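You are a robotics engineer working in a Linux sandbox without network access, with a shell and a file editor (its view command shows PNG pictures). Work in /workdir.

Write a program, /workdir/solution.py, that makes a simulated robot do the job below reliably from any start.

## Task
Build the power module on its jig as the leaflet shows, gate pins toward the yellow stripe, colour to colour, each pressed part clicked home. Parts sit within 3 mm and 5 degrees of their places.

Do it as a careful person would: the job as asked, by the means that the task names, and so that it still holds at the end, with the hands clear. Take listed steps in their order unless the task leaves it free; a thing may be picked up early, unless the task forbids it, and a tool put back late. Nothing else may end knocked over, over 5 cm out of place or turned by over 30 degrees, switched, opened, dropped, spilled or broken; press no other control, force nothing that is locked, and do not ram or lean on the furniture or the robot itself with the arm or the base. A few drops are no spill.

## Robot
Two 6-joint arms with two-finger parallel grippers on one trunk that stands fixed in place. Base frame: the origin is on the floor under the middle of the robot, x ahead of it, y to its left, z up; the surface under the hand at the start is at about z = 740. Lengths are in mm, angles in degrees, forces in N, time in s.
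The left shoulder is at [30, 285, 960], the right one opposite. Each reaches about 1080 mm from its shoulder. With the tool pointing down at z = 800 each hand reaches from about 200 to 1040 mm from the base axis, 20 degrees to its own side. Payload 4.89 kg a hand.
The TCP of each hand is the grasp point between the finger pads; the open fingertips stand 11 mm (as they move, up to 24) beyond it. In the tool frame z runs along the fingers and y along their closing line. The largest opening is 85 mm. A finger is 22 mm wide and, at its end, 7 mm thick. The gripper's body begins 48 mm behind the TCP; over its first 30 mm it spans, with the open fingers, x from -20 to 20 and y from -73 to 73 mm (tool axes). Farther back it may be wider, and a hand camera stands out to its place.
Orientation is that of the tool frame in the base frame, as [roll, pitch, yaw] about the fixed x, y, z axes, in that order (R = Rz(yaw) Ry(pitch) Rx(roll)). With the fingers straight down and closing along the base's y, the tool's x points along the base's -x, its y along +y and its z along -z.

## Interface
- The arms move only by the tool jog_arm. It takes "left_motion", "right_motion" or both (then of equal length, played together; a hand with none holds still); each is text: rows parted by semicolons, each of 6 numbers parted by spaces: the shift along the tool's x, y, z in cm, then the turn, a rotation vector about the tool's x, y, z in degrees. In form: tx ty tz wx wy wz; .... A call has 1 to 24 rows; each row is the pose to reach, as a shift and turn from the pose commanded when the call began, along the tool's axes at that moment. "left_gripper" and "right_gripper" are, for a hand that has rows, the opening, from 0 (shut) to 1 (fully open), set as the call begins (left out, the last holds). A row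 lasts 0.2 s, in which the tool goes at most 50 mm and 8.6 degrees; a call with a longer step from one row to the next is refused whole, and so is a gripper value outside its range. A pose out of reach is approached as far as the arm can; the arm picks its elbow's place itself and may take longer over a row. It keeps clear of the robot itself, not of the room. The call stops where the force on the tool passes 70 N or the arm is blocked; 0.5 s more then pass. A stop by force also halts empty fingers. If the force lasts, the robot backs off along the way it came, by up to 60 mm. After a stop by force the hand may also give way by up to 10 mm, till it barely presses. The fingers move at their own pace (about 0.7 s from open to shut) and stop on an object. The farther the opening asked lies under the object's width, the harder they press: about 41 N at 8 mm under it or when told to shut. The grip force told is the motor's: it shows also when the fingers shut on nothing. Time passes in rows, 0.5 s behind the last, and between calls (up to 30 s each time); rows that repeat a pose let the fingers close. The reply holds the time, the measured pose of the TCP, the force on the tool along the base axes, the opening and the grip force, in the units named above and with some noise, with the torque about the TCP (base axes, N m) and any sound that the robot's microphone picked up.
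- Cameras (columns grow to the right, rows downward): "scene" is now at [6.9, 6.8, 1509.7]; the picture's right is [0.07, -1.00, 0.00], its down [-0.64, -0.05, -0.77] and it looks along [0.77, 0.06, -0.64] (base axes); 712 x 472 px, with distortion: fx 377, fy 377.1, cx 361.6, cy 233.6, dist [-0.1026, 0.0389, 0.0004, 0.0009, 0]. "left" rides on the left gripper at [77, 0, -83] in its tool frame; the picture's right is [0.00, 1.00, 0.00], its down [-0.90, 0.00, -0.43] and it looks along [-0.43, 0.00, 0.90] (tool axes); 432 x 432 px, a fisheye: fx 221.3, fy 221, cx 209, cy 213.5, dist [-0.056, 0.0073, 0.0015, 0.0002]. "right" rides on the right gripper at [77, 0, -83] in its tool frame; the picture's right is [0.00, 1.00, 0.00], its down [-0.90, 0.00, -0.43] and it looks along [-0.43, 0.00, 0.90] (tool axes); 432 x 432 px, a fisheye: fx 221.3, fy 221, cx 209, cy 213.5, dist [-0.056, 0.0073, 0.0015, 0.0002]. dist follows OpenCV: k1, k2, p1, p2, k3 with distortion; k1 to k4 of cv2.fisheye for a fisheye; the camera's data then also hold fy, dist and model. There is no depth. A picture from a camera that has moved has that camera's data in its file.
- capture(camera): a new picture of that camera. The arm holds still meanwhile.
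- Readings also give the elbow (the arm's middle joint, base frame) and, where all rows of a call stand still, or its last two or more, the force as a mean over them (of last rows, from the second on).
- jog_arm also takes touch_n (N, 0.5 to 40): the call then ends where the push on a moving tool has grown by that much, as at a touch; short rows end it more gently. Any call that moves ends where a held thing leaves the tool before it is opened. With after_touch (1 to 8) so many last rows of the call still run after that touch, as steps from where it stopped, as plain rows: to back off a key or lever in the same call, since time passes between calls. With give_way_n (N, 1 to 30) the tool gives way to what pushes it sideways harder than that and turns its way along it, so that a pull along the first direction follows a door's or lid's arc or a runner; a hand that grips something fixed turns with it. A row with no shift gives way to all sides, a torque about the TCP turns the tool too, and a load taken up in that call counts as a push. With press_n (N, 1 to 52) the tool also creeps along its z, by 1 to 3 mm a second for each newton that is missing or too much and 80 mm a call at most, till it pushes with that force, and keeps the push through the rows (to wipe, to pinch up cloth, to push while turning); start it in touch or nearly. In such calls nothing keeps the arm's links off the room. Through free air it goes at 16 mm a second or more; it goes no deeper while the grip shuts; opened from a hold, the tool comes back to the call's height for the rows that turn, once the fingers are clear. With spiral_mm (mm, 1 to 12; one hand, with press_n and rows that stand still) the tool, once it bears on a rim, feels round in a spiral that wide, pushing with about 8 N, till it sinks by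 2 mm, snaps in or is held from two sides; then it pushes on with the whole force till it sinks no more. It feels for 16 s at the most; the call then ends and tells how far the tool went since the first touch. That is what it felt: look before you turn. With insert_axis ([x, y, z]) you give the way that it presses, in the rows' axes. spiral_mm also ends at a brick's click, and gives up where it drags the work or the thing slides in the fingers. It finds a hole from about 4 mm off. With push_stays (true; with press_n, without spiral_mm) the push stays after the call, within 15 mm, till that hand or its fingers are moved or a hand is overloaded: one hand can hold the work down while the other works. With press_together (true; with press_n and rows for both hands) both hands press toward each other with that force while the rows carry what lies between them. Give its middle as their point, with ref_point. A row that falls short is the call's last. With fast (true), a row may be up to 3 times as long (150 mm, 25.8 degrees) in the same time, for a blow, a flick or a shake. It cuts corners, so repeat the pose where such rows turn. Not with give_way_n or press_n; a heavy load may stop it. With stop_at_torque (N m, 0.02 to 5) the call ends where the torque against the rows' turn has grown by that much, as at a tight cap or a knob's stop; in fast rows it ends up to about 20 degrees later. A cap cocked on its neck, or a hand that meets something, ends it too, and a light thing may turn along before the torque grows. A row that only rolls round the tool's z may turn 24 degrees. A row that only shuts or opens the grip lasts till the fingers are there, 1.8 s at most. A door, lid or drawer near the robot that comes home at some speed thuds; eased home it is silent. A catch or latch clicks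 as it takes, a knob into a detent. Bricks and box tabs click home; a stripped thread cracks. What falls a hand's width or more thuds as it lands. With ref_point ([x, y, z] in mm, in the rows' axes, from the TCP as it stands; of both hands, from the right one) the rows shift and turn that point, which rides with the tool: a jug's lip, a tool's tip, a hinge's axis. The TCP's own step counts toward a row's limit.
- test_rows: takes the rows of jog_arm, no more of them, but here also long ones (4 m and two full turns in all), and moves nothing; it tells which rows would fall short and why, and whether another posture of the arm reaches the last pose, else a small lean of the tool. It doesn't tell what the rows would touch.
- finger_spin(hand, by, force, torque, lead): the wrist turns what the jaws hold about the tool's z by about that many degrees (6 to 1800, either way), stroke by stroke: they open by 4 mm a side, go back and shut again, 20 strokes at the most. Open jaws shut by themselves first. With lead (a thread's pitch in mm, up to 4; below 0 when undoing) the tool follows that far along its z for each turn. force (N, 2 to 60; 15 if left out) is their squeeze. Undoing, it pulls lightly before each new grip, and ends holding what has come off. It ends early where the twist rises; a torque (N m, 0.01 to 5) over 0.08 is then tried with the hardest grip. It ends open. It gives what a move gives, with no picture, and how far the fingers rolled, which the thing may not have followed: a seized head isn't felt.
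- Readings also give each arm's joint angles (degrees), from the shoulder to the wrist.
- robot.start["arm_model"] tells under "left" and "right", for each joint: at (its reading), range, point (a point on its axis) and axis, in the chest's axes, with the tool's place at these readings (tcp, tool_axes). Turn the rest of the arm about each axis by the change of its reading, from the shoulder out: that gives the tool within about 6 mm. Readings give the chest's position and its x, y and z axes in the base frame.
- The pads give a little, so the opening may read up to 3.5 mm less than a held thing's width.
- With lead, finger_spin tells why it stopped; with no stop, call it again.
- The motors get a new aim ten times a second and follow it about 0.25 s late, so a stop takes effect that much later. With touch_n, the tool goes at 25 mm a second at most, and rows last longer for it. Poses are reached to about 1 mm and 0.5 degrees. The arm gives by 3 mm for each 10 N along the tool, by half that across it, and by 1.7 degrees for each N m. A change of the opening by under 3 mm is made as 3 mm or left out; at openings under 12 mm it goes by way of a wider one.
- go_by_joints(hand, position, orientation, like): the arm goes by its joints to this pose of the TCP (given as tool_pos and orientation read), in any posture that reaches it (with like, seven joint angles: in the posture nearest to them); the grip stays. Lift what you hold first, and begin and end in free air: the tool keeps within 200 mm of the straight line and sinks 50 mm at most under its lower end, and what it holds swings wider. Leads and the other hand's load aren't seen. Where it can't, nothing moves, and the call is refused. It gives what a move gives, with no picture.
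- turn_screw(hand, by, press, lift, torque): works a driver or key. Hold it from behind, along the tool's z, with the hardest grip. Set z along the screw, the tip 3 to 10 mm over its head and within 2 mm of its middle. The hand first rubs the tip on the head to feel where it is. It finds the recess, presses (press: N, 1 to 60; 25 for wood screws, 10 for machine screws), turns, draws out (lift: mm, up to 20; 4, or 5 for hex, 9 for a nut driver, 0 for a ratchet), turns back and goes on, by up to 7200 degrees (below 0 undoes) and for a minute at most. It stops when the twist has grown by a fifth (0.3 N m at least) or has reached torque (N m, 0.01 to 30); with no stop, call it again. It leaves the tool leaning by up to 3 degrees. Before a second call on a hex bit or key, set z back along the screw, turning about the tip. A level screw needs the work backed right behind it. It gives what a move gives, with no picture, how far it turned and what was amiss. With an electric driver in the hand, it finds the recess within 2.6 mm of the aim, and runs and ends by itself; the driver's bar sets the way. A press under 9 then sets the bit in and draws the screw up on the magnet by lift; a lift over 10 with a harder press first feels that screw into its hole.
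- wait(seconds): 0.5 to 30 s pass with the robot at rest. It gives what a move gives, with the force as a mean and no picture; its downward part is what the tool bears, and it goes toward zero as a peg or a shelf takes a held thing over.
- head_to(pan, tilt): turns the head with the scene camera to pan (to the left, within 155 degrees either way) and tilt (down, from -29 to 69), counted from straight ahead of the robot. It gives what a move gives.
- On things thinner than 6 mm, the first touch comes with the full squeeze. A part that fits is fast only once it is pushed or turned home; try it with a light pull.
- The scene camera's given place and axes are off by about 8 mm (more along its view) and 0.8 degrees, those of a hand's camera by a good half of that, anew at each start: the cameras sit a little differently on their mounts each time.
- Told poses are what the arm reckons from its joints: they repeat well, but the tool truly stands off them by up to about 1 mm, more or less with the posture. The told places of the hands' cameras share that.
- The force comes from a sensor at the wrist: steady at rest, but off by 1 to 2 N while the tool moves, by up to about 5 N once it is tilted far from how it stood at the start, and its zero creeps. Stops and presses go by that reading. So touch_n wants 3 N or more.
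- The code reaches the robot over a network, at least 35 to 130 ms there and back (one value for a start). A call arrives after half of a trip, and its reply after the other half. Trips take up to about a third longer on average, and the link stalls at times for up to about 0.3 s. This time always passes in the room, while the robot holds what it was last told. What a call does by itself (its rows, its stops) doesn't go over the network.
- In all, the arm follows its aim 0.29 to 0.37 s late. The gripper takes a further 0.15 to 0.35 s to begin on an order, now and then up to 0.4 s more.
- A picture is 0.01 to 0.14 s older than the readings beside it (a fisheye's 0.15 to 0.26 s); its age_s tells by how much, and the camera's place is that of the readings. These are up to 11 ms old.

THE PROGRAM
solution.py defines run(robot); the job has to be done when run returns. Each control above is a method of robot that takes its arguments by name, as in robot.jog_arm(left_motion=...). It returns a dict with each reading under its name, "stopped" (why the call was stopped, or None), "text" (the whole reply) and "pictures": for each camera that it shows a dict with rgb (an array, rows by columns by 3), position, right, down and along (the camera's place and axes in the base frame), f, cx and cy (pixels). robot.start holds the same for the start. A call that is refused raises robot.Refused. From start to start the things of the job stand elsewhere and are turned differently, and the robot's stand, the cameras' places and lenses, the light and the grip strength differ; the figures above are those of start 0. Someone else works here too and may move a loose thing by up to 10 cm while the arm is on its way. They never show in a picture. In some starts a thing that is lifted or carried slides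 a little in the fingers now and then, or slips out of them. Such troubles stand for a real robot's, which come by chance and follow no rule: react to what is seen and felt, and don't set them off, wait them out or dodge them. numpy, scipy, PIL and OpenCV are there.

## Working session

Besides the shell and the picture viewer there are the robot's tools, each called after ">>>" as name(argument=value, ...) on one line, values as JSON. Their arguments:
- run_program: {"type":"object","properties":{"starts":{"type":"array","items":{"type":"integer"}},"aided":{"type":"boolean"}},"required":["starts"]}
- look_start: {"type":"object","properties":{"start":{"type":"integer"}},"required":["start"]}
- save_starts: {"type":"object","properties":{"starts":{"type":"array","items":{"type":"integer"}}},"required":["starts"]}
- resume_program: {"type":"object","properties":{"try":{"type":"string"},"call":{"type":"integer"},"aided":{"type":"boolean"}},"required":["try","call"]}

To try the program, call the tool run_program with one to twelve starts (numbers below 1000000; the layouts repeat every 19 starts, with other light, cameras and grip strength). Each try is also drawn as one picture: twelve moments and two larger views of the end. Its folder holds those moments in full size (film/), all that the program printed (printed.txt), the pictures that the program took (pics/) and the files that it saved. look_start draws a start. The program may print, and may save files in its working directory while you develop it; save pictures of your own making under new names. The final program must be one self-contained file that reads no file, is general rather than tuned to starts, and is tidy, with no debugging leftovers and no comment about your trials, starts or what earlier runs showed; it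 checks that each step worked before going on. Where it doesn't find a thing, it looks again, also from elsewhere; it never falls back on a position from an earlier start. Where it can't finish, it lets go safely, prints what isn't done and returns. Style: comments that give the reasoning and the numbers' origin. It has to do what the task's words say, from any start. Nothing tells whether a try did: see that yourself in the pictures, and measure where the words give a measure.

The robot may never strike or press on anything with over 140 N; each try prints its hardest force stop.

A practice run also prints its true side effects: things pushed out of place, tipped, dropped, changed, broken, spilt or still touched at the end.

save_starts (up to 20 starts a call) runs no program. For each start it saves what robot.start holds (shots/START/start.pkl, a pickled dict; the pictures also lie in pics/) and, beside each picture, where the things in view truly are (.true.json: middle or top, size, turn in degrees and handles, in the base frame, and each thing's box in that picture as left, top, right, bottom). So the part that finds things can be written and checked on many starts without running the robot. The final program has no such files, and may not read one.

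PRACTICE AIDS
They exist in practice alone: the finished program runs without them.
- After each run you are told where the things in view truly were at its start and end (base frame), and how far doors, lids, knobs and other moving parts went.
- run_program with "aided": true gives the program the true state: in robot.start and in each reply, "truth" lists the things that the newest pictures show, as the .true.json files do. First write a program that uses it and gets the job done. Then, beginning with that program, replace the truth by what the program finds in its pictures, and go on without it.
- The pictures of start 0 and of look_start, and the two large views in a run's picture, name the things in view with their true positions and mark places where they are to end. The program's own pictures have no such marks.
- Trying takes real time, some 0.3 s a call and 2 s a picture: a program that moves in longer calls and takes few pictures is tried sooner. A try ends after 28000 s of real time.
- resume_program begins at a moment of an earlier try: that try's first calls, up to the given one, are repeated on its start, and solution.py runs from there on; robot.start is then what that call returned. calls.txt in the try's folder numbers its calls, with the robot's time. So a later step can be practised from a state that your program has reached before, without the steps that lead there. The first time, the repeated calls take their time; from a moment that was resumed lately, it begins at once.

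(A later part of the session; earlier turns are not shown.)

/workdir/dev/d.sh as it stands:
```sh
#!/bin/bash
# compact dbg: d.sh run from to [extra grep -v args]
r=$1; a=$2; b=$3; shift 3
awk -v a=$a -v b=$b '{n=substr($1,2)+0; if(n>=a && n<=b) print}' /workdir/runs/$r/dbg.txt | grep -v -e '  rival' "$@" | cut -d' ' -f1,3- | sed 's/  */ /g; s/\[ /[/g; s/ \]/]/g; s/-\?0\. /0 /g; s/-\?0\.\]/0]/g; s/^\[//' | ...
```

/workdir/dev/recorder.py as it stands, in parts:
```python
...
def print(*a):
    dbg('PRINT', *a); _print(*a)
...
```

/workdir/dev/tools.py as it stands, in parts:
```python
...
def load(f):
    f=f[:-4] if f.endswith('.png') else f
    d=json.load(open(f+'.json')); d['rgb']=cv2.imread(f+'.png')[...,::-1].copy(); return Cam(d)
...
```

```bash
cd /workdir; cat src/h_plan.py src/d_room.py
```

```text
# ---------------------------------------------------------------------------------------------- planning

STEEPEST = 61.0                 # the hand leans no further than this: its wrist would meet the bench
LEAST_GAP = 1.0


class Seat:
    """A part's place in the module, in the jig's frame."""

    def __init__(self, kind, x, y, z, entry, slack, floor, top, clicks=0):
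        self.kind, self.offset = kind, shift(x, y, z)
        self.entry = entry          # how far above its place the part can first touch the module
        self.slack = slack          # a part that has sunk to this height is in
        self.floor = floor          # the fingertips stay above this height of the part
        self.top = np.array(top)    # the point of the part that the fingertips push on
        self.clicks = clicks        # how often it clicks as it goes home

    def holds(self, T, jig):
        """Whether a part at pose T sits in this place, though perhaps not yet pressed home."""
        offset = inverse(jig @ self.offset) @ T
        turned = 0 if self.kind is BUSHING else min(angle_between(offset, turn(Z, angle)) for angle in self.kind.turns)
        return np.hypot(*offset[:2, 3]) < 2.5 and -3 < offset[2, 3] < self.slack and offset[2, 2] > 0.98 and turned < 10


def floor_of(T, spare):
    """The bench as a plane in a part's own frame, `spare` higher: the normal, and the level along it."""
    return (*T[2, :3].round(3), round(BENCH_Z - T[2, 3] + spare, 1))


@functools.lru_cache(maxsize=400)
def grasps(kind, grip, floors, steepest, askew=False):
    """Tool poses, in the part's frame, that take it by a grip and keep the fingertips above each floor.

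    The closing line stays level.  Only for a plate, which has no other grip to offer when it lies far away,
    may it slope, and for a part that lies `askew` on the first floor.  Returns the poses and their merits, the best first.
    """
    normals, levels = np.array(floors)[:, :3], np.array(floors)[:, 3]
    poses, merits = [], []
    slopes_ = (0, -6, 6, -12, 12, -18, 18) if kind.large and min(steepest) > 45 else (0,)
    for angle, slope in itertools.product(np.arange(-60, 61, 7.5), slopes_):
        along = apply(turn(grip.line, angle), -unit(normals[0] - grip.line * (normals[0] @ grip.line)))
        leans = np.degrees(np.arccos(np.clip(-normals @ along, -1, 1)))
        if np.any(np.abs(normals @ grip.line) > (0.1 + 0.65 * askew, 0.1)) or np.any(leans > steepest):
            continue
        across = np.cross(grip.line, along)
        u, v = grip.face @ along, grip.face @ across
        lag = grip.width / 2 * abs(math.sin(math.radians(slope)))       # one fingertip is behind the other
        for offset in grip.offsets:
            corners = grip.middle + np.outer((offset - 11, offset + 11), across)
            deepest = min(np.min((levels - corners @ normals.T) / (normals @ along) - (1.5 * lag, 0)),
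                          u[np.abs(v - offset) <= 11].max(initial=-99) + 4 + lag,
                          np.min((kind.corners - grip.middle) @ along) + 34 + 99 * kind.large)
            for depth in deepest - np.array((0, 3, 5, 8, 11) if askew else (0, 4)):
                held = (np.abs(v - offset) <= 11) & (u < depth - lag) & (u > depth - 36)
                share = held.sum() / min(len(u), 130)
                if share > (0.5 if kind.large else 0.2):
                    merit = 3 * min(share, 0.7) - 0.08 * abs(offset if kind.large else v[held].mean()) ** 0.9 \
                        - 0.02 * abs(offset) - 0.1 * (deepest - depth) - np.sum(leans ** 2) / 3000 - 0.15 * abs(slope)
                    T = pose(np.c_[across, grip.line, along], grip.middle + offset * across) @ turn(X, slope) \
                        @ shift(0, 0, depth - fingertip(grip.width))
                    poses += [T, T @ turn(Z, 180)]
                    merits += [merit] * 2
    order = np.argsort(merits, kind='stable')[::-1]
    return np.array(poses).reshape(-1, 4, 4)[order], np.array(merits)[order]


class Move:
    """One pick and place: `grasp` is the tool in the part's frame, `target` where the part is to go.

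    Without a grip, the part is pushed there with the shut fingertips.
    """

    def __init__(self, hand, grip, spare, grasp, target, merit, final=False):
        self.hand, self.grip, self.grasp, self.target, self.merit, self.final = hand, grip, grasp, target, merit, final
        self.opening = opening_for(grip, spare) if grip else 0.0


def opening_for(grip, spare):
    """An opening that leaves `spare` on either side.  Under 12 mm the fingers would go by way of a wider one."""
    return max(14.0, grip.width + 2 * spare)


class Planner:
    """Finds the first of the fewest moves that bring a loose part into its seat.

    The last move takes the part from above, so that the push goes straight along the fingers.  The moves
    before it set the part down on a free spot: nearer, turned, upright, or within the other hand's reach.
    """

    def __init__(self, scene, hands, part, seat):
        self.scene, self.hands, self.part, self.kind, self.seat = scene, hands, part, part.shape, seat
        self.targets = [scene.module[0].T @ seat.offset @ turn(Z, angle) for angle in self.kind.turns]
        self.obstacles = scene.obstacles(without=part)
        self.known = {}

    def lies_askew(self, T):
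        return self.part.askew and T is self.part.T

    def comfort(self, hand, poses, openings, load=None):
        """A merit for the room around each pose; minus infinity where the hand cannot go there and leave."""
        gap = hand.room(poses, self.obstacles, openings, load)[0]
        # A leaning hand needs more leeway: a small turn of the part swings its wrist a long way.
        leeway = np.minimum(hand.posture(poses)[1] - 10 * (1 + poses[:, 2, 2]), hand.posture(raised(poses, 55))[1] + 3)
        return np.where((gap > LEAST_GAP) & (leeway > 5), -1.2 / np.clip(gap, 1, 12) - 4 / np.clip(leeway, 5, 25), -np.inf)

    def picks(self, hand, grip, T, poses, merits, count):
        """The best grasps that can be taken at pose T: (grasps, merits, spare room beside the pads)."""
        for miss in self.scene.misses:
            if distance(miss, T) < self.kind.radius + 40:
                merits = merits - 2 * (np.sum(((T @ poses)[:, :3, 1:3] * miss[:3, 1:3]).sum(1) ** 2, 1) > 1.95)
        for spare in (4.5, 2.5):
            total = merits + self.comfort(hand, T @ poses, (grip.width, opening_for(grip, spare))) + 0.2 * spare
            best = [i for i in np.argsort(-total)[:count] if np.isfinite(total[i])]
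            if best:
                return poses[best], total[best], spare
        return poses[:0], merits[:0], 0

    def seatings(self, floor):
        """For each hand and grip, the grasps that fit at the seat.  The hand leans only if it has to."""
        if floor not in self.known:
            for steepest in (1, 16, 31):
                self.known[floor] = found = []
                for hand, grip, target in itertools.product(self.hands, self.kind.grips, self.targets):
                    poses, merits = grasps(self.kind, grip, (floor, (0, 0, 1, self.seat.floor)), (steepest,) * 2)
                    if len(poses) and not grip.for_carrying:
                        merits = merits + self.comfort(hand, target @ poses, (grip.width, opening_for(grip, 2.5)))
                        # The camera should hang over the module, not beyond its end.
                        eyes = apply(inverse(self.scene.module[0].T), (target @ poses @ hand.mount)[:, :3, 3])
                        merits -= np.maximum(np.abs(eyes[:, 0]) - 90, 0) / 60
                        fits = np.isfinite(merits)
                        if fits.any():
                            found.append((hand, grip, target, poses[fits], merits[fits]))
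                if found:
                    break
        return self.known[floor]

    def insertion(self, T):
        if T[2, 2] < 0.9 or self.lies_askew(T):
            return None
        moves = []
        for hand, grip, target, poses, merits in self.seatings(floor_of(T, 0.7)):
            poses, merits, spare = self.picks(hand, grip, T, poses, merits, 1)
            moves += [Move(hand, grip, spare, grasp, target, merit, True) for grasp, merit in zip(poses, merits)]
        return max(moves, key=lambda move: move.merit, default=None)

    def spots(self):
        """Free places on the bench, roomy ones near the way from the part to the module first."""
        points = np.array([(x, y, BENCH_Z) for x in range(640, 941, 12) for y in range(-520, 621, 12)])
        local = np.einsum('fij,nfi->nfj', self.obstacles.axes, points[:, None] - self.obstacles.middles)
        free = np.linalg.norm(local - np.clip(local, -self.obstacles.halves, self.obstacles.halves), axis=-1).min(1)
        edge = np.array([self.scene.inside(point) for point in points])
        way = np.linalg.norm(points - self.part.middle, axis=1) + np.linalg.norm(points - self.targets[0][:3, 3], axis=1)
        merit = np.minimum(free, self.kind.radius + 45) + np.minimum(edge, 90) / 3 - way / 20 \
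            - np.maximum(points[:, 0] - 760, 0) / 8
        merit[(free < min(self.kind.radius, 30) + 8) | (edge < 45)] = -np.inf
        chosen = []
        while len(chosen) < 12 and np.isfinite(merit.max()):
            chosen.append(points[merit.argmax()])
            merit[np.linalg.norm(points - chosen[-1], axis=1) < 55] = -np.inf
        return chosen

    def transfers(self, T, spot, rest):
        """The best move from pose T to each of a dozen ways of resting on a spot."""
        targets = np.array([self.kind.resting(rest, *spot[:2], yaw) for yaw in range(0, 360, 30)])
        free = np.array([self.scene.fits(Body(self.kind, target), self.obstacles) for target in targets])
        # A plate from its block is too thin for the fingertips, and a bushing on its head leaves them too little room:
        # they are gripped deeply all the same, and let go some millimetres over the bench.
        fall = 9 * (self.kind.risers[0] > 0 and T[2, 3] > BENCH_Z + 8) + 5 * (self.kind is BUSHING and T[2, 2] < -0.9)
        best = {}
        for hand, grip in itertools.product(self.hands, self.kind.grips):
            key = (hand, grip, T.tobytes(), rest.tobytes())
                floors = (floor_of(T, 0.7), floor_of(targets[0], 1.2 - fall))
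                self.known[key] = self.picks(
                    hand, grip, T, *grasps(self.kind, grip, floors, (STEEPEST,) * 2, self.lies_askew(T)), 40)
            poses, merits, spare = self.known[key]
            if len(poses) and free.any():
                placed = raised(targets[free][:, None] @ poses, fall).reshape(-1, 4, 4)
                total = merits + self.comfort(hand, placed, (grip.width, opening_for(grip, 3))).reshape(-1, len(poses))
                total -= hand.effort(placed, T @ poses[0]).reshape(total.shape) / 500 + 0.5 * grip.for_carrying
                for index, row in zip(np.flatnonzero(free), total):
                    if np.isfinite(row.max()) and (index not in best or row.max() > best[index].merit):
                        best[index] = Move(hand, grip, spare, poses[row.argmax()], targets[index], row.max())
        return list(best.values())

    def can_right(self, rest):
        """Whether one move is enough to stand the part up from this way of resting."""
        floors = tuple(floor_of(self.kind.resting(way, 0, 0, 0), spare) for way, spare in ((rest, 0.7), (UPRIGHT, 1.2)))
        return any(len(grasps(self.kind, grip, floors, (STEEPEST,) * 2)[0]) for grip in self.kind.grips)

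    def first_move(self, T, stops, spots=None):
        """The best first move from pose T if the part is set down `stops` times, with the merit of the whole way."""
        key = (T.tobytes(), stops)
        if key not in self.known and len(self.known) < 1500:       # a hopeless search must come to an end
            self.known[key] = self.insertion(T) if stops == 0 else None
            lying = pose(turn(Z, -heading_of(T))[:3, :3] @ T[:3, :3])
            rests = [UPRIGHT] if stops == 1 else [lying] if not self.lies_askew(T) and self.can_right(lying) \
                else filter(self.can_right, self.kind.rests)
            for spot, rest in itertools.product((spots or self.spots) if stops else [], rests):
                moves = []
                for move in self.transfers(T, spot, rest):
                    after = self.first_move(move.target, stops - 1, [spot] + self.spots[:4])
                    if after:
                        move.merit += after.merit - 0.3 * (after.hand is not move.hand)
                        moves.append(move)
                if moves:
                    self.known[key] = max(moves, key=lambda move: move.merit)
                    break
        return self.known.get(key)

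    def push(self):
        """A move that slides the part out into the open, or nearer, where no grasp can take it as it lies."""
        part, own, slides = self.part, Blocks(block_rows([self.part])), []
        for heading in range(0, 360, 15):
            steps = np.outer(np.arange(4, 61, 4), apply(turn(Z, heading), X))
            gap = gaps(own.middles + steps[:, None] + 2 * Z, np.tile(own.axes, (len(steps), 1, 1, 1)), own.halves, own.radii,
                       self.obstacles)
            ends = [end for end in part.middle + steps[np.minimum.accumulate(gap) > 0][1::3]
                    if self.scene.inside(end) > min(40, self.scene.inside(part.middle)) and end[0] < max(900, part.middle[0])]
            slides += [(self.elbow_room(end) - max(0, end[0] - 850) / 3, end - part.middle) for end in ends]
        for _, step in sorted(slides, key=lambda slide: -slide[0]):
            moves = [move for hand in self.hands for move in self.pushes(hand, step, own)]
            if moves:
                return max(moves, key=lambda move: move.merit)
        return None

    def pushes(self, hand, step, own):
        """The ways in which a hand can put its shut fingertips 2.5 mm behind the part, low down, and push it by `step`."""
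        part, way = self.part, unit(step)
        tip = np.array([(x, y, fingertip(0)) for x in (-11, 11) for y in (-7.3, 7.3)])
        backs = np.arange(0, self.kind.radius + 30, 1.5)
        top = apply(part.T, self.kind.corners)[:, 2].max()
        ledges = self.scene.ledges(np.r_[(part.middle - (self.kind.radius + 3) * way)[:2], top], 9)
        heights = [part.base + 1.5] + [ledge + 1.1 for ledge in ledges if part.base + 2 < ledge < top - BENCH_Z - 1.8]
        for lean, bearing, yaw in [(0, 0, yaw) for yaw in ANY_TURN] + list(itertools.product((15, 30), (0, -35, 35), ANY_TURN)):
            T = hand.toward_shoulder(part.middle, lean, bearing) @ turn(Z, math.degrees(math.atan2(way[1], way[0])) + yaw) \
                @ POINTING_DOWN
            corners = apply(T, tip)
            for height in heights:
                low = shift(*part.middle[:2] - corners.mean(0)[:2], BENCH_Z + height - corners[:, 2].min()) @ T
                starts = np.array([shift(*-back * way) @ low for back in backs])
                for start in starts[hand.room(starts, own, (0,))[0] > 2.5][:1]:
                    way_through = np.array([shift(*share * step) @ start for share in np.linspace(0, 1, 6)])
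                    merit = self.comfort(hand, way_through, (0,)).min() - lean / 40 - (height - part.base) / 20
                    if np.isfinite(merit):
                        yield Move(hand, None, 0, inverse(part.T) @ start, shift(*step) @ part.T, merit)

    def elbow_room(self, point):
        """The distance from a point to the nearest thing that is not below it, up to 60 mm."""
        blocks = self.obstacles
        local = np.einsum('fij,fi->fj', blocks.axes, point - blocks.middles)
        outside = np.einsum('fij,fj->fi', blocks.axes, local - np.clip(local, -blocks.halves, blocks.halves))
        return np.linalg.norm(outside[outside[:, 2] < 2], axis=1).min(initial=60)
# ---------------------------------------------------------------------------------------------- clearance

FAR = 30.0                      # gaps wider than this are not told apart


class Blocks:
    """Boxes with rounded edges, as arrays; a ball is a box of no size."""

    def __init__(self, rows):
        self.middles, self.axes, self.halves, self.radii = (np.array(column, float) for column in zip(*rows))


def block_rows(bodies, radius=0.0):
    return [(apply(body.T, (solid.low + solid.high) / 2), body.T[:3, :3], (solid.high - solid.low) / 2, radius)
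            for body in bodies for solid in body.shape.blocks]


def gaps(middles, axes, halves, radii, fixed):
    """The least gap to the `fixed` blocks for each of several placings of a set of moving blocks.

    Near pairs are tested along the separating axes of two boxes, which never overstates a gap.
    """
    local = np.einsum('fij,nmfi->nmfj', fixed.axes, middles[:, :, None] - fixed.middles)
    outside = local - np.clip(local, -fixed.halves, fixed.halves)
    n, m, f = np.nonzero(np.linalg.norm(outside, axis=-1) < (np.linalg.norm(halves, axis=1) + radii + FAR)[:, None])
    own, other = axes[n, m], fixed.axes[f]
    crossed = np.cross(own.transpose(0, 2, 1)[:, :, None], other.transpose(0, 2, 1)[:, None]).reshape(-1, 9, 3)
    lines = unit(np.concatenate([own.transpose(0, 2, 1), other.transpose(0, 2, 1), crossed,
                                 np.einsum('pij,pj->pi', other, outside[n, m, f])[:, None]], 1))
    gap = (np.abs(lines @ (middles[n, m] - fixed.middles[f])[..., None]) - np.abs(lines @ own) @ halves[m, :, None]
           - np.abs(lines @ other) @ fixed.halves[f, :, None])[..., 0].max(1, initial=0) - radii[m] - fixed.radii[f]
    result = np.full(len(middles), FAR)
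    np.minimum.at(result, n, gap)
    return result


def hand_rows(narrow, wide):
    """The room, in tool axes, that a hand takes while its opening changes between two values.

    The two pads come first.  The sizes are from the robot's data and from the hand camera's view of its fingers.
    """
    tip, rows = fingertip(narrow), []
    for breadth, thickness, back, front, spare in ((11, 7.3, tip - 38, tip, 0), (11, 12, tip - 38, tip - 11, 1),
                                                   (17, 30, -48, tip - 38, 2)):
        for side in (-1, 1):
            inner, outer = narrow / 2, wide / 2 + thickness
            rows.append(((0, side * (inner + outer) / 2, (back + front) / 2), np.eye(3),
                         (breadth, (outer - inner) / 2, (front - back) / 2), spare))
    rows.append(((0, 0, -70), np.eye(3), (18, 60 + 0.14 * wide, 20), 3))            # links
    rows.append(((0, 0, -150), np.eye(3), (0, 0, 40), 47))                          # body and force sensor
    rows.append(((62, 0, -95), np.eye(3), (20, 0, 0), 22))                          # camera on its bracket
    return rows
```

View /workdir/runs/024_start26/film.png

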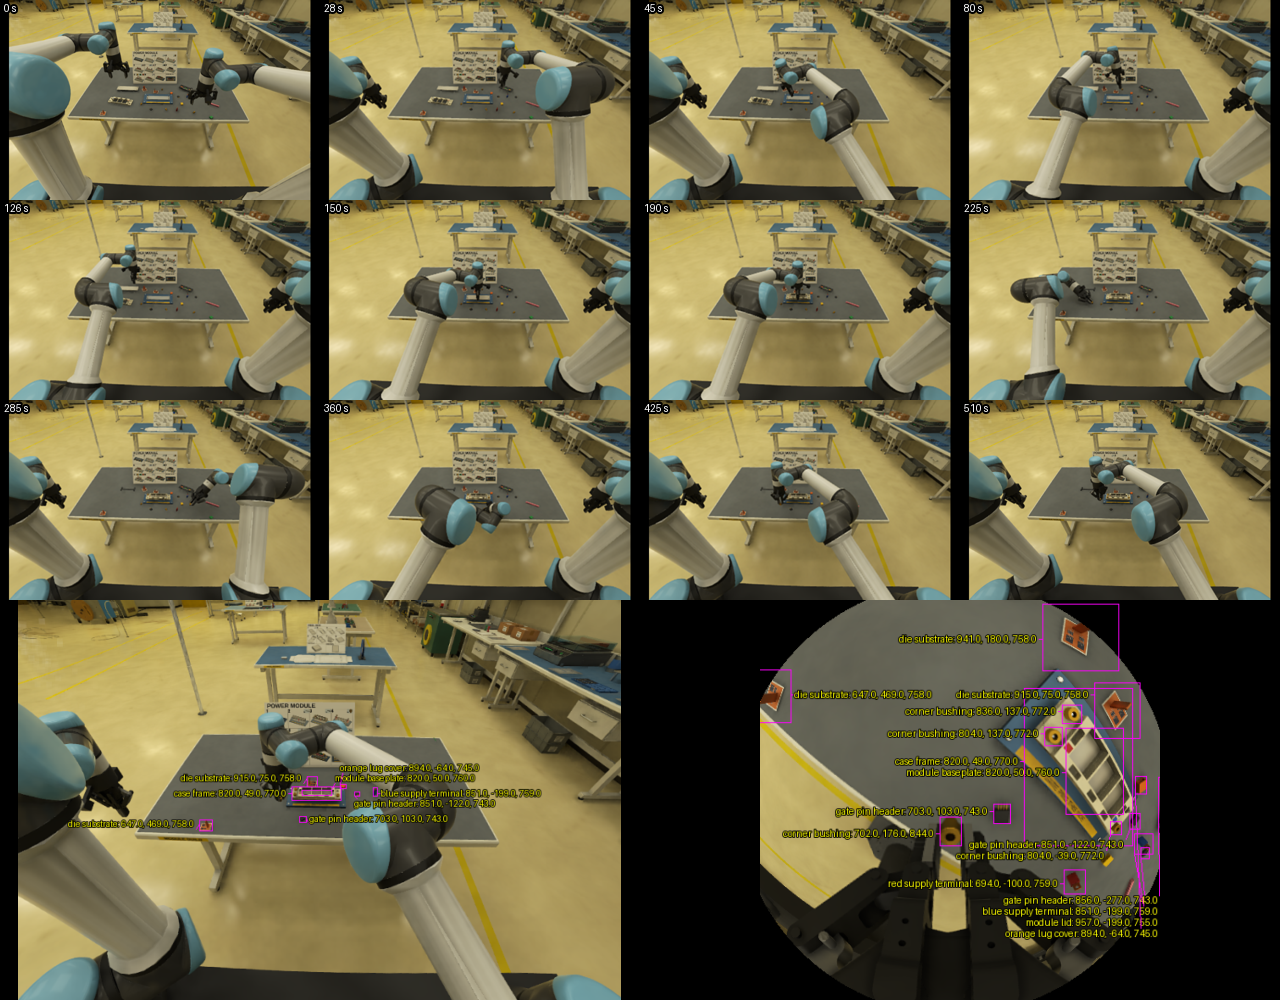

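```bash
cd /workdir; cat /tmp/lg.py; python3 - <<'P'
import pickle, numpy as np
L=pickle.load(open('runs/024_start26/log.pkl','rb'))
print(L[0][2]['arm_model']['right']['range'])
for i in range(236,249):
    n,kw,r=L[i]
    print(i,n,{k:(v if not k.endswith('motion') else (v.count(';')+1, v.split(';')[-1])) for k,v in kw.items()})
    if 'right_tool_pos' in r: print('    ',r['right_tool_pos'],r['right_orientation'],r['right_joint angles'],r['right_opening'],r['stopped'],[l for l in r['text'].split('\n') if not l.startswith(('time','left_','right_','chest','head pan','left joints','right joints'))])
P
```

```text
import pickle,sys,numpy as np
L=pickle.load(open('/workdir/runs/%s/log.pkl'%sys.argv[1],'rb'))
side=sys.argv[4] if len(sys.argv)>4 else 'left'
for i in range(int(sys.argv[2]),int(sys.argv[3])+1):
    n,kw,r=L[i]
    k={a:(b if not a.endswith('motion') else '%d rows, last %s'%(b.count(';')+1,' '.join('%.2f'%float(v) for v in b.split(';')[-1].split()))) for a,b in kw.items()}
    ex=[l for l in r.get('text','').split('\n') if not l.startswith(('time','left_','right_','chest','head pan','left joints','right joints'))]
    print(i,n[:3],k,r.get('time'),r.get(side+'_tool_pos'),r.get(side+'_orientation'),'F',r.get(side+'_force'),r.get(side+'_opening'),r.get(side+'_finger_force'),[e[:150] for e in ex])
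[[-170.0, 170.0], [-95.0, 112.0], [0.0, 0.0], [2.0, 164.0], [-66.0, 273.0], [-170.0, 170.0], [-175.0, 175.0]]
236 jog_arm {'touch_n': 3.5, 'right_motion': (9, ' 2.7710 0.0068 2.7646 0.0667 -0.0333 -0.0001')}
     [681.2, 176.4, 775.9] [179.8, 45.0, -180.0] [42.6, 61.7, 0.0, 72.7, 170.8, 118.5, 33.0] 14.0 None []
237 jog_arm {'touch_n': 3.5, 'right_motion': (12, ' 0.8690 -0.0143 0.8482 0.0667 -0.0333 -0.0001')}
     [681.5, 176.6, 766.4] [179.8, 45.0, -180.0] [42.6, 62.6, 0.0, 72.4, 171.5, 118.5, 33.0] 14.0 stopped in row 12 (right hand): the force on the tool changed by as much as was asked; the commanded pose now lies on the row's line, as far along as the tool got ["stopped in row 12 (right hand): the force on the tool changed by as much as was asked; the commanded pose now lies on the row's line, as far along as the tool got"]
238 jog_arm {'right_motion': (1, '0.0000 0.0000 0.0000 0.0000 0.0000 0.0000'), 'right_gripper': np.float64(0.23294117647058823)}
     [681.6, 176.5, 766.3] [179.8, 45.0, -180.0] [42.6, 62.6, 0.0, 72.4, 171.5, 118.5, 33.0] 20.0 None []
239 jog_arm {'right_motion': (2, ' -4.5043 0.0157 -4.5042 0.0000 0.0000 -0.0000')}
     [681.5, 176.4, 830.1] [179.8, 45.0, -180.0] [42.6, 56.5, 0.0, 73.6, 166.6, 118.4, 33.0] 20.0 None []
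240 jog_arm {'right_motion': (10, ' -5.1487 -4.1523 6.7860 11.9611 43.8989 28.5064'), 'right_gripper': np.float64(0.26823529411764707)}
     [765.5, 135.3, 818.6] [179.9, 0.2, 150.0] [29.6, 69.6, 0.0, 27.5, 97.2, 90.1, 59.6] 22.8 None []
241 capture {'camera': 'right'}
242 jog_arm {'right_motion': (13, ' 7.6575 0.1395 0.6184 0.0738 0.0328 78.9104'), 'right_gripper': np.float64(0.26823529411764707)}
     [700.1, 175.3, 812.0] [179.9, -0.1, 71.0] [34.1, 64.0, 0.0, 39.6, 103.8, 90.0, 143.1] 22.8 None []
243 capture {'camera': 'right'}
244 jog_arm {'touch_n': 3.5, 'right_motion': (6, ' 0.0312 -0.1033 2.4885 0.0224 -0.0423 34.2733')}
     [700.6, 174.1, 787.5] [180.0, 0.0, 38.6] [34.0, 65.3, 0.0, 40.6, 106.0, 90.0, 175.4] 22.8 None []
245 jog_arm {'touch_n': 3.5, 'right_motion': (6, ' -0.0038 -0.0646 1.2086 0.0000 -0.0000 0.6045')}
     [699.6, 174.1, 776.0] [180.0, -0.1, 38.7] [34.1, 65.9, 0.0, 41.3, 107.3, 90.0, 175.4] 22.8 None []
246 jog_arm {'right_motion': (1, '0.0000 0.0000 0.0000 0.0000 0.0000 0.0000'), 'right_gripper': 0.0}
     [699.7, 174.9, 776.2] [-179.5, 0.0, 38.6] [34.0, 66.0, 0.0, 41.0, 107.0, 89.5, 175.3] 14.0 None []
247 jog_arm {'right_motion': (2, ' 0.0020 -0.0157 -5.3800 -0.0000 -0.0000 -0.0000')}
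     [700.0, 174.1, 829.3] [-179.5, 0.0, 38.6] [33.9, 63.1, 0.0, 38.8, 101.9, 89.5, 175.3] 14.0 None []
248 jog_arm {'right_motion': (1, '0.0010 -0.0197 -4.0700 -0.0000 0.0000 -0.0000')}
     [700.2, 174.1, 870.5] [-179.5, 0.0, 38.6] [33.9, 61.6, 0.0, 35.7, 97.2, 89.5, 175.2] 14.0 None []
```

```bash
cd /workdir; dev/d.sh 024_start23 0 300 -e dropped | grep -v -e 'press' -e 'heard' -e 'at grasp' -e 'hover fit' | tail -90
```

```text
56 found header 1.18 [744.18 -92.51 743.5]
56 found header 1.13 [658.54 -470.48 743.5]
56 missing []
56 ===== 0 baseplate
56 plan baseplate stops 0 left w 52.0 lean 0.0 0.0 to [819.52 -51.09 758.] merit 2.3 2
59 found baseplate 1.72 [902.96 240.73 754.5]
59 plan baseplate stops 0 left w 52.0 lean 0.0 0.0 to [819.52 -51.09 758.] merit 2.3 2
66 PRINT the baseplate slipped out of the fingers
69 found baseplate 1.4 [874.57 152.96 754.5]
69 stray 874.92 149.27 56.98 204.49
75 survey 1 3 [886.01 181.27 794.53] 110
75 located baseplate [1.24 1.24 1.24 1.24 1.24 1.24] [876.39 151.44 755.13] [-0.08 -0.1 0.99]
75 -> 1.24 True [876.39 151.44 755.13] -42.86
81 survey 1 3 [876.39 151.44 755.13] 30
81 located baseplate [1.28 1.28 1.28 1.28 1.28 1.28] [876.14 151.37 755.71] [-0.09 -0.1 0.99]
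81 -> 1.28 True [876.14 151.37 755.71] -42.86
81 plan baseplate stops 1 left w 52.0 lean 0.08 7.78 to [892. 500 740] merit 0.68 17
88 PRINT the baseplate slipped out of the fingers
91 found baseplate 1.38 [872.85 153.85 754.5]
91 found bushing 1.42 [873.62 118.24 746.9]
91 stray 909.17 296.26 13.49 44.67
91 plan baseplate stops 0 left w 52.0 lean 0.0 0.0 to [819.52 -51.09 758.] merit 2.3 2
93 found baseplate 1.38 [872.53 154.02 754.5]
93 plan baseplate stops 0 left w 52.0 lean 0.0 0.0 to [819.52 -51.09 758.] merit 2.3 2
101 in hand 0.53 [-0.63 -0.4 -0.7] [0.02 5.19 -0.69]
101 module 1.0 [0.05 0.55 0] -0.04
103 feel [-0.28 0.25 21.11] F [0.2 0.3 -4.4] o 52.5
104 spiral [0.5, -3.5, -20.4] | stopped in r [3.32 0.09 0.42] F [0.22 -0.27 1.56] o 51.9
111 ===== 1 frame
112 plan frame stops 0 left w 59.0 lean 0.0 0.0 to [819.57 -50.54 761.] merit 2.2 2
114 found frame 1.62 [775.85 242.59 749.]
114 plan frame stops 0 left w 59.0 lean 0.0 0.0 to [819.57 -50.54 761.] merit 2.19 2
124 in hand 0.9 [0.03 0.2 0.14] [-0.41 0.23 0.09]
124 module 1.0 [0.19 -0.36 0] -0.05
126 feel [-0.07 -0.6 -0.34] F [0 -0.2 1.3] o 59.1
133 ===== 2 bushing
139 survey 10 3 [819.64 19.11 740] 80
139 located bushing [1.17 1.17 1.17 1.17 1.15 1.15] [872.61 117.74 746.9] [0 1. 0]
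139 -> 1.17 False [872.61 117.74 746.9] 86.05
145 survey 10 3 [872.61 117.74 746.9] 30
145 located bushing [1.28 1.28 1.28 1.28 1.27 1.27] [873.29 118.39 746.9] [0 1. 0]
145 -> 1.28 False [873.29 118.39 746.9] 85.48
145 plan bushing stops 1 left w 13.8 lean 45.0 45.0 to [700 68. 740.05] merit 2.69 24
147 found bushing 1.38 [654.94 79.6 746.9]
147 plan bushing stops 1 left w 13.8 lean 45.0 45.0 to [700 68. 740.05] merit 2.7 24
159 set down True -0.24 [0.2 -0.3 1.8]
161 plan bushing stops 0 left w 13.8 lean 0.0 0.0 to [835.62 37.13 763.] merit 2.14 2
164 found bushing 1.64 [700.14 67.97 749.05]
164 plan bushing stops 0 left w 13.8 lean 0.0 0.0 to [835.62 37.13 763.] merit 2.14 2
172 module 0.84 [-0.36 0.08 0] -0.08
174 feel [0.33 0.4 1.64] F [0.3 0 0.9] o 14.1
181 ===== 3 bushing
182 plan bushing stops 2 right w 13.8 lean 15.0 15.0 to [707.79 -20.5 746.9] merit 4.69 168
185 found bushing 1.44 [889.24 11.9 746.9]
185 plan bushing stops 2 right w 13.8 lean 15.0 15.0 to [707.79 -20.5 746.9] merit 4.51 168
197 set down True -0.4 [0.8 0 0]
199 plan bushing stops 1 right w 13.8 lean 45.0 45.0 to [700 -16. 740.05] merit 2.98 25
201 found bushing 1.56 [700.69 -15.43 746.9]
201 plan bushing stops 1 right w 13.8 lean 45.0 45.0 to [700 -16. 740.05] merit 2.97 25
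211 set down True -0.12 [-2. -1.8 3.8]
213 plan bushing stops 0 right w 13.8 lean 0.0 0.0 to [803.41 -138.82 763.] merit 2.14 2
215 found bushing 1.65 [700.18 -16.11 749.05]
215 plan bushing stops 0 right w 13.8 lean 0.0 0.0 to [803.41 -138.82 763.] merit 2.14 2
223 module 0.89 [0.7 1.66 0] -0.18
225 feel [0.04 -0.15 1.55] F [0.4 -0.6 0.3] o 14.1
232 ===== 4 bushing
233 plan bushing stops 2 left w 18.0 lean 0.0 0.0 to [707.79 -11.5 746.9] merit 3.39 168
236 found bushing 1.45 [756.68 -134.72 746.9]
236 found header 1.58 [743.37 -92.75 743.5]
236 plan bushing stops 2 left w 18.0 lean 0.0 0.0 to [707.79 -11.5 746.9] merit 3.87 168
246 set down True 0.1 [-0.2 0.2 1.1]
248 plan bushing stops 1 left w 13.8 lean 45.0 45.0 to [700 -16. 740.05] merit 2.97 25
250 found bushing 1.42 [700.44 -16.26 746.9]
250 plan bushing stops 1 left w 13.8 lean 45.0 45.0 to [700 -16. 740.05] merit 2.95 24
260 set down True -0.4 [0.9 1.2 -0.2]
262 plan bushing stops 0 left w 13.8 lean 0.0 0.0 to [804.34 38.9 763.] merit 2.14 2
265 found bushing 1.65 [700.2 -16.19 749.05]
265 plan bushing stops 0 left w 13.8 lean 0.0 0.0 to [804.34 38.9 763.] merit 2.14 2
274 module 0.82 [-0.62 -1.71 0] 0.25
276 feel [-0.1 0.04 1.65] F [0.6 -0.8 1.1] o 14.1
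283 ===== 5 bushing
284 PRINT no way was found to take the bushing
290 survey 10 3 [873.29 118.39 746.9] 45
290 located bushing [1.23 1.23 1.23 1.23 1.23 1.23] [873.8 117.71 746.16] [-0.94 -0.34 0.05]
290 -> 1.23 True [873.8 117.71 746.16] -7.07
290 PRINT no way was found to take the bushing
296 survey 10 3 [873.8 117.71 746.16] 45
296 located bushing [1.23 1.23 1.23 1.23 1.22 1.22] [873.67 117.83 745.15] [-0.86 -0.51 -0.04]
296 -> 1.23 True [873.67 117.83 745.15] -8.72
296 PRINT no way was found to take the bushing
```

```bash
cd /workdir; cat src/g_scene.py src/f_calibration.py
```

```text
# ---------------------------------------------------------------------------------------------- the bench

# Merits of a match: parts in the open reach 1.1 to 1.5, a look-alike 1.1, a shadow or a half hidden part 0.7.
CERTAIN, LIKELY, FAINT = 1.2, 0.75, 0.48


def plain_block(T, length, width, height):
    return Body(Shape([box(0, 0, length, width, 0, height, None)], spacing=1e4), T)


def easel_block(x, y, yaw, width):
    """The leaflet on its stand, from the middle of its lower edge.  It leans back by 28 degrees; 24 are assumed."""
    return plain_block(shift(x, y, BENCH_Z) @ turn(Z, yaw) @ turn(Y, 24) @ shift(20, 0, 0), 40, width, 360)


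def overlap(a, b):
    """Whether the middle of either body lies over the other."""
    return any(cv2.pointPolygonTest(cv2.convexHull(apply(p.T, p.shape.corners)[:, :2].astype(np.float32)),
                                    tuple(q.middle[:2]), True) > -2 for p, q in ((a, b), (b, a)))


class Scene:
    """What is known to stand on the bench."""

    def __init__(self):
        # Until they are seen, the bench and the leaflet are taken to bound the strip that the arms can work in.
        self.outline = np.array([(630, -520), (1000, -520), (1000, 620), (630, 620)], np.float32)
        self.easel = easel_block(1000, 0, 0, 1600)
        self.module = []            # the jig and the parts seated on it
        self.loose = []             # parts that are still to be fitted
        self.props = []             # the blocks that the flat parts lay on
        self.strays = []            # whatever else was seen
        self.hints = []             # places where a part was lost
        self.doubts = []            # places where a part did not lie as it seemed to
        self.misses = []            # tool poses at which a grasp failed

    @property
    def bodies(self):
        return self.module + self.loose + self.props

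    def obstacles(self, without=None):
        return Blocks(block_rows([b for b in self.bodies + self.strays + [self.easel] if b is not without]))

    def missing(self, kind):
        return kind.count - sum(body.shape is kind for body in self.module + self.loose)

    def inside(self, point):
        """How far a point lies inside the bench's outline."""
        return cv2.pointPolygonTest(self.outline, tuple(map(float, point[:2])), True)

    def fits(self, body, obstacles):
        """Whether a part could be set down there, clear of the rest and of the bench's edges."""
        own = Blocks(block_rows([body]))
        return gaps(own.middles[None], own.axes[None], own.halves, own.radii, obstacles)[0] > 6 \
            and min(self.inside(corner) for corner in apply(body.T, body.shape.solids[0].corners)) > 15

    def balanced(self, view, held=()):
        return view.balance(self.bodies + [self.easel, *held], (self.outline.min(0), self.outline.max(0)))

    def flat(self, view, middle, reach, step, hiding=()):
        """A flattened view of the bench alone, without the module and the furniture."""
        flat = Flat(view, middle, reach, step, [self.easel, *self.module, *hiding])
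        on_bench = np.zeros_like(flat.valid)
        cv2.fillConvexPoly(on_bench, np.round((self.outline - flat.low) / step).astype(np.int32), 1)
        flat.valid *= on_bench
        return flat

    def chart(self, views):
        """Find the bench's outline and the leaflet from where the views show bare bench."""
        step, middle, reach = 4.0, np.array([900.0, 0.0]), 900
        seen = bare = False
        for view in views:
            flat = Flat(view, middle, reach, step)
            near = (flat.valid > 0) & (np.linalg.norm(flat.points[..., :2] - view.eye[:2], axis=-1) < 270)
            seen = seen | near
            bare = bare | (near & (cv2.erode((flat.misfit('bench') < 2).astype(np.uint8), np.ones((3, 3))) > 0))
        _, labels, stats, _ = cv2.connectedComponentsWithStats(bare.astype(np.uint8), connectivity=4)
        bare = labels == 1 + stats[1:, 4].argmax()
        bench = flat.points[bare, :2]
        centre, size, angle = cv2.minAreaRect(bench.astype(np.float32))
        self.outline = cv2.boxPoints((centre, (size[0] + 16, size[1] + 16), angle))     # with its white rim
        # The leaflet is what is left beyond the jig when all that is narrower than 70 mm has been rubbed out.
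        covered = seen & ~bare & (flat.points[..., 0] > self.module[0].middle[0] + 70) \
            & (flat.points[..., 1] > bench[:, 1].min() + 20) & (flat.points[..., 1] < bench[:, 1].max() - 20)
        covered = cv2.morphologyEx(covered.astype(np.uint8), cv2.MORPH_OPEN, np.ones((17, 17)))
        count, labels, stats, _ = cv2.connectedComponentsWithStats(covered)
        if count > 1:
            leaflet = labels == 1 + stats[1:, 4].argmax()
            rows = np.flatnonzero(leaflet.any(1))
            y, x = flat.points[rows, 0, 1], flat.points[0, leaflet[rows].argmax(1), 0] + step
            slope = np.median((x[25:] - x[:-25]) / (y[25:] - y[:-25])) if len(y) > 25 else 0.0
            offset = np.median(x - slope * y)
            ends = y[np.abs(x - slope * y - offset) < 14][[0, -1]]
            self.easel = easel_block(offset + slope * ends.mean(), ends.mean(), -math.degrees(math.atan(slope)),
                                     max(np.ptp(ends), 420) + 26)

    def recognise(self, views, middles, reach, expected=()):
        """Add the missing parts that the views show around their middles: large before small, certain before likely."""
        for large in (True, False):
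            kinds, doubtful = [kind for kind in KINDS if kind.large == large and self.missing(kind)], []
            hiding = self.loose + ([] if large else self.props)     # a flat part may have fallen back on its block
            flats = [self.flat(view, middle, reach + 90 * large, (view.eye[2] - BENCH_Z) / 230 * (1 + large), hiding)
                     for view, middle in zip(views, middles)] if kinds else []
            for kind in kinds:
                seeds = [(flat, seed) for flat in flats for seed in flat.seeds(kind)]
                for flat, seed in sorted(seeds, key=lambda pair: math.dist(pair[1], pair[0].view.eye[:2])):
                    rivals = flat.match(kind, seed) if self.missing(kind) and flat.shows(seed) else []
                    if rivals and rivals[0][1] > 0.25:
                        merit, body = self.closest_fit(kind, rivals, flat, expected)
                        if merit < CERTAIN:
                            doubtful.append((merit, body))
                        else:
                            self.add(body, flats)
                            dbg('  found', kind.name, merit, body.middle)
            for merit, body in sorted(doubtful, key=lambda entry: -entry[0]):
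                if merit > LIKELY:
                    n = len(self.loose)
                    self.add(body, flats)
                    dbg('  found' if len(self.loose) > n else '  dropped', body.shape.name, merit, body.middle)

    def add(self, part, flats=()):
        """Note a loose part, unless its place is taken or all of its kind are known."""
        if self.missing(part.shape) and not any(overlap(part, body) for body in self.loose + self.module[:1]):
            self.loose.append(part)
            self.props = [prop for prop in self.props if not (part.shape.large and overlap(prop, part))]
            for flat in flats:
                flat.hide(part)

    def judge(self, kind, T, flats, others, spread=FLAT):
        """Fit a pose to these views: a merit for its edges, colours and marks; the edges' share; the body."""
        body = Body(kind, T)
        body.T, quality = fit(body, [flat.view for flat in flats], others, spread)
        looks = np.mean([flat.likeness(body) / 2 + shading(body, flat.view) / 4 for flat in flats])
        lacking = 0.6 - 3 * np.clip(np.mean([flat.likeness(body, kind.telltale) for flat in flats]), 0, 0.2)
        return quality + looks - lacking, quality, body

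    def ledges(self, point, margin):
        """The heights over the bench of the level tops that lie under a point, or up to `margin` beside it."""
        blocks = Blocks(block_rows(self.bodies))
        local = np.einsum('fij,fi->fj', blocks.axes, point - blocks.middles)
        under = np.all(np.abs(local[:, :2]) < blocks.halves[:, :2] + margin, 1) & (blocks.axes[:, 2, 2] > 0.99)
        heights = {0, *np.round((blocks.middles + blocks.halves)[under, 2] - BENCH_Z, 1)}
        return [height for height in heights if -3 < point[2] - BENCH_Z - height < 32]

    def locate(self, kind, views, middle, reach, least=LIKELY):
        """Find a part in views from several sides, however it lies and whatever it lies on; None if it is not there."""
        flats = [Flat(view, middle, reach + kind.radius + 70, 1.0 + kind.large, [self.easel])
                 .expect(self.props + self.module + self.loose) for view in views]
        hollow = [Body(Shape(FRAME.blocks, 1e4), body.T) if body.shape is FRAME else body for body in self.bodies]

        def likeness(T):
            return np.mean([flat.likeness(Body(kind, T)) for flat in flats])

        def likeliest(poses, count):
            return [T for T in sorted(poses, key=likeness)[-count:] if likeness(T) > 0.1]

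        def judged(poses, spread):
            fits = [self.judge(kind, T, flats, hollow, spread) for T in poses]
            return [(merit - 0.1 * any(spread[3:5]), body) for merit, _, body in fits if body.base > -2.5]

        # Its outline may hardly tell one end of a part from the other, so each guess is also tried turned over.
        random = np.random.default_rng(len(self.doubts))
        guesses = [tumbled_pose(kind, flats, middle, reach, random) for _ in range(3)]
        flips = [shift(*kind.middle) @ turn(axis, angle) @ shift(*-kind.middle) for axis, angle in
                 [(X, 0), *itertools.product([Z] if kind.plate else [X, Y, Z], (180, 90, -90))]]
        found = judged(likeliest([guess @ flip for guess in guesses for flip in flips], 24), FREE)
        place = apply(max(guesses, key=likeness), kind.middle)
        for flat in flats:
            seed = flat.low + flat.cells(place) * flat.step
            resting = [T for _, _, T in flat.match(kind, seed, self.ledges(place, 4) + list(kind.risers))]
            found += judged(likeliest(resting, 10), FLAT)
        # In its own seat a part has much the colour of what it covers, so that only its edges show.
        seats = [self.module[0].T @ seat.offset for seat in SEATS[len(self.module) - 1:] if seat.kind is kind]
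        found += judged([raised(T, 1) for T in seats if math.dist(T[:2, 3], middle[:2]) < reach], LEVEL)
        merit, part = max(found, key=lambda entry: entry[0], default=(0, None))
        dbg('located', kind.name, np.sort([j[0] for j in found])[::-1][:6], part and part.middle, part and part.T[2, :3])
        if merit < least or self.inside(part.middle) < -5:
            return None
        part.surveyed = True
        part.askew = np.abs(part.T[2, :3]).max() < 1 - 1e-9 or round(part.base) not in kind.risers
        dbg('   ->', merit, part.askew, part.middle, heading_of(part.T))
        return part

    def closest_fit(self, kind, rivals, flat, expected):
        """The best of the poses that fill the part's outline; a near tie goes to the pose that was expected."""
        judged = []
        for area, _, T in rivals:
            if area > 0.65 * rivals[0][0]:
                merit, quality, body = self.judge(kind, T, [flat], self.bodies)
                known = any(b.shape is kind and b.T[:3, 2] @ T[:3, 2] > 0.9 and distance(b.T, T) < 5 for b in expected)
                judged.append((merit + 0.25 * known + area / rivals[0][0], merit + 0.25 * known, body))
                dbg('  rival', kind.name, rivals[0][1], area / rivals[0][0], quality, merit, known + 0, body.middle, heading_of(body.T), body.T[2, :3])
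        best, merit, body = max(judged, key=lambda entry: entry[0])
        body.rivals = [other.T for score, _, other in judged if other is not body and score > best - 0.5]
        return merit, body

    def update(self, view, middle, reach):
        """Take in a view: parts near its middle are found anew, parts that are gone are dropped, the rest is noted."""
        step = (view.eye[2] - BENCH_Z) / 230
        flat = self.flat(view, middle, reach + 40, step)
        expected = list(self.loose)
        for body in expected:
            near = np.linalg.norm(body.middle[:2] - middle[:2]) < (25 if body.shape.large else 60)
            if not body.askew and flat.in_sight(body) > (0.35 if near else 0.55) and (near or flat.likeness(body) < 0.2):
                if body.shape is HEADER and body.T[2, 2] > 0.9:
                    # From above, its top shines as light as its shadow: only its edges tell where it stands.
                    body.T, quality = fit(body, [view], self.bodies, FLAT, reaches=(6, 4, 2.5, 1.5))
                    dbg('tracked', quality)
                    if quality > 0.55:
                        continue
                self.loose.remove(body)
        self.recognise([view], [middle], reach, expected)
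        self.strays = [stray for stray in self.strays
                       if flat.in_sight(stray) < 0.5 and not any(overlap(stray, body) for body in self.loose)]
        for body in self.loose + self.props:
            flat.hide(body)
        beside = cv2.erode(flat.valid, np.ones((round(20 / step),) * 2)) == 0       # where known things cast shadows
        odd = (flat.misfit('bench') > 3.5) & (flat.valid > 0) & ~(beside & (flat.misfit('black') < 3))
        odd = cv2.morphologyEx(odd.astype(np.uint8), cv2.MORPH_OPEN, np.ones((round(6 / step),) * 2))
        for contour in cv2.findContours(odd, cv2.RETR_EXTERNAL, cv2.CHAIN_APPROX_SIMPLE)[0]:
            (x, y), (length, width), angle = cv2.minAreaRect((contour * step + flat.low).astype(np.float32))
            if length * width > 60 and self.inside((x, y)) > 12:
                dbg('stray', x, y, length, width)
                self.strays.append(plain_block(shift(x, y, BENCH_Z) @ turn(Z, angle), length + 2, width + 2, 38))

# ---------------------------------------------------------------------------------------------- calibration

def find_jig(views):
    """The jig's pose, roughly, from whichever view shows most of it."""
    found = []
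    for view in views:
        flat = Flat(view, view.eye, 330, 3.0)
        found += [flat.match(JIG, seed)[0] for seed in flat.seeds(JIG)]
    if not found or max(share for _, share, _ in found) < 0.3:
        raise Setback('the jig is not in sight')
    return max(found, key=lambda match: match[0])[2]


def calibration_poses(hand, jig, obstacles, count=8):
    """Views of the jig that differ as much as can be, since only turns tell where the camera sits."""
    point = apply(jig, np.array([0, 0, BED_Z]))
    poses = np.concatenate([hand.sight_poses(point, reach, slant, bearing, 12)[::2] for reach, slant, bearing in
                            [(170, 0, 0)] + [(195, 26, bearing) for bearing in range(0, 360, 45)] + [(210, 38, 0)]])
    gap, lowest = hand.room(poses, obstacles, (hand.opening,))
    poses = poses[(gap > 15) & (lowest > TRAVEL_HEIGHT + 10)]
    chosen = [poses[np.argmin(poses[:, 2, 2])]]
    while len(chosen) < count:
        chosen.append(max(poses, key=lambda T: min(angle_between(T, other) + 2 * np.degrees(
            np.linalg.norm(T[:3, 2] - other[:3, 2])) for other in chosen)))
    rolls = hand.posture(np.array([hand.T] + chosen))[0][:, 5]
    return [chosen[i] for i in np.argsort(rolls[1:] * (1 if rolls[0] < 0 else -1))]


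def calibrate(hand, views, jig):
    """Set the error of the camera's mount so that all views agree on the jig; returns the jig's pose."""
    sightings = []
    for view in views:
        flat = Flat(view, jig[:3, 3], 220, 2.0)
        body = Body(JIG, flat.match(JIG, jig[:2, 3], slack=24)[0][2])
        body.T, quality = fit(body, [view], [], FREE, reaches=(8, 5, 2.5, 1.5))
        if quality > 0.5:
            sightings.append(Edges(view, body, [], 1.5))
    if len(sightings) < 4:
        raise Setback('the %s camera sees too little of the jig' % hand.side)

    def unpacked(values):
        placed = nudged(jig, np.r_[values[6:8], BENCH_Z - jig[2, 3], 0, 0, values[8]], jig[:3, 3])
        return shift(*values[:3]) @ turn(values[3:6]), placed, values[9:].reshape(-1, 3)

    def residuals(values):
        # The arm's own error, which changes with its posture, is a small shift of each view: 0.3 mm of it
        # weighs like a dozen edge points a third of a pixel off.
        error, placed, slips = unpacked(values)
        return np.concatenate([edges.residuals(placed, shift(*slip) @ edges.view.T @ error)
                               for edges, slip in zip(sightings, slips)] + [3.5 * slips.ravel()])

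    for reach in (4, 2.5, None):        # a view that went astray by itself is drawn back by the others
        values = least_squares(residuals, np.zeros(9 + 3 * len(sightings)), loss='soft_l1', f_scale=0.5, xtol=1e-3).x
        error, jig, slips = unpacked(values)
        hand.mount_error = hand.mount_error @ error
        for view in views:
            view.T = view.T @ error
        if reach:
            sightings = [Edges(view, Body(JIG, jig), [], reach) for view in views]
    dbg('cal', hand.side, hand.mount_error[:3, 3], rotation_vector(hand.mount_error), jig[:3, 3], 'slips', slips.std(0))
    return jig
```

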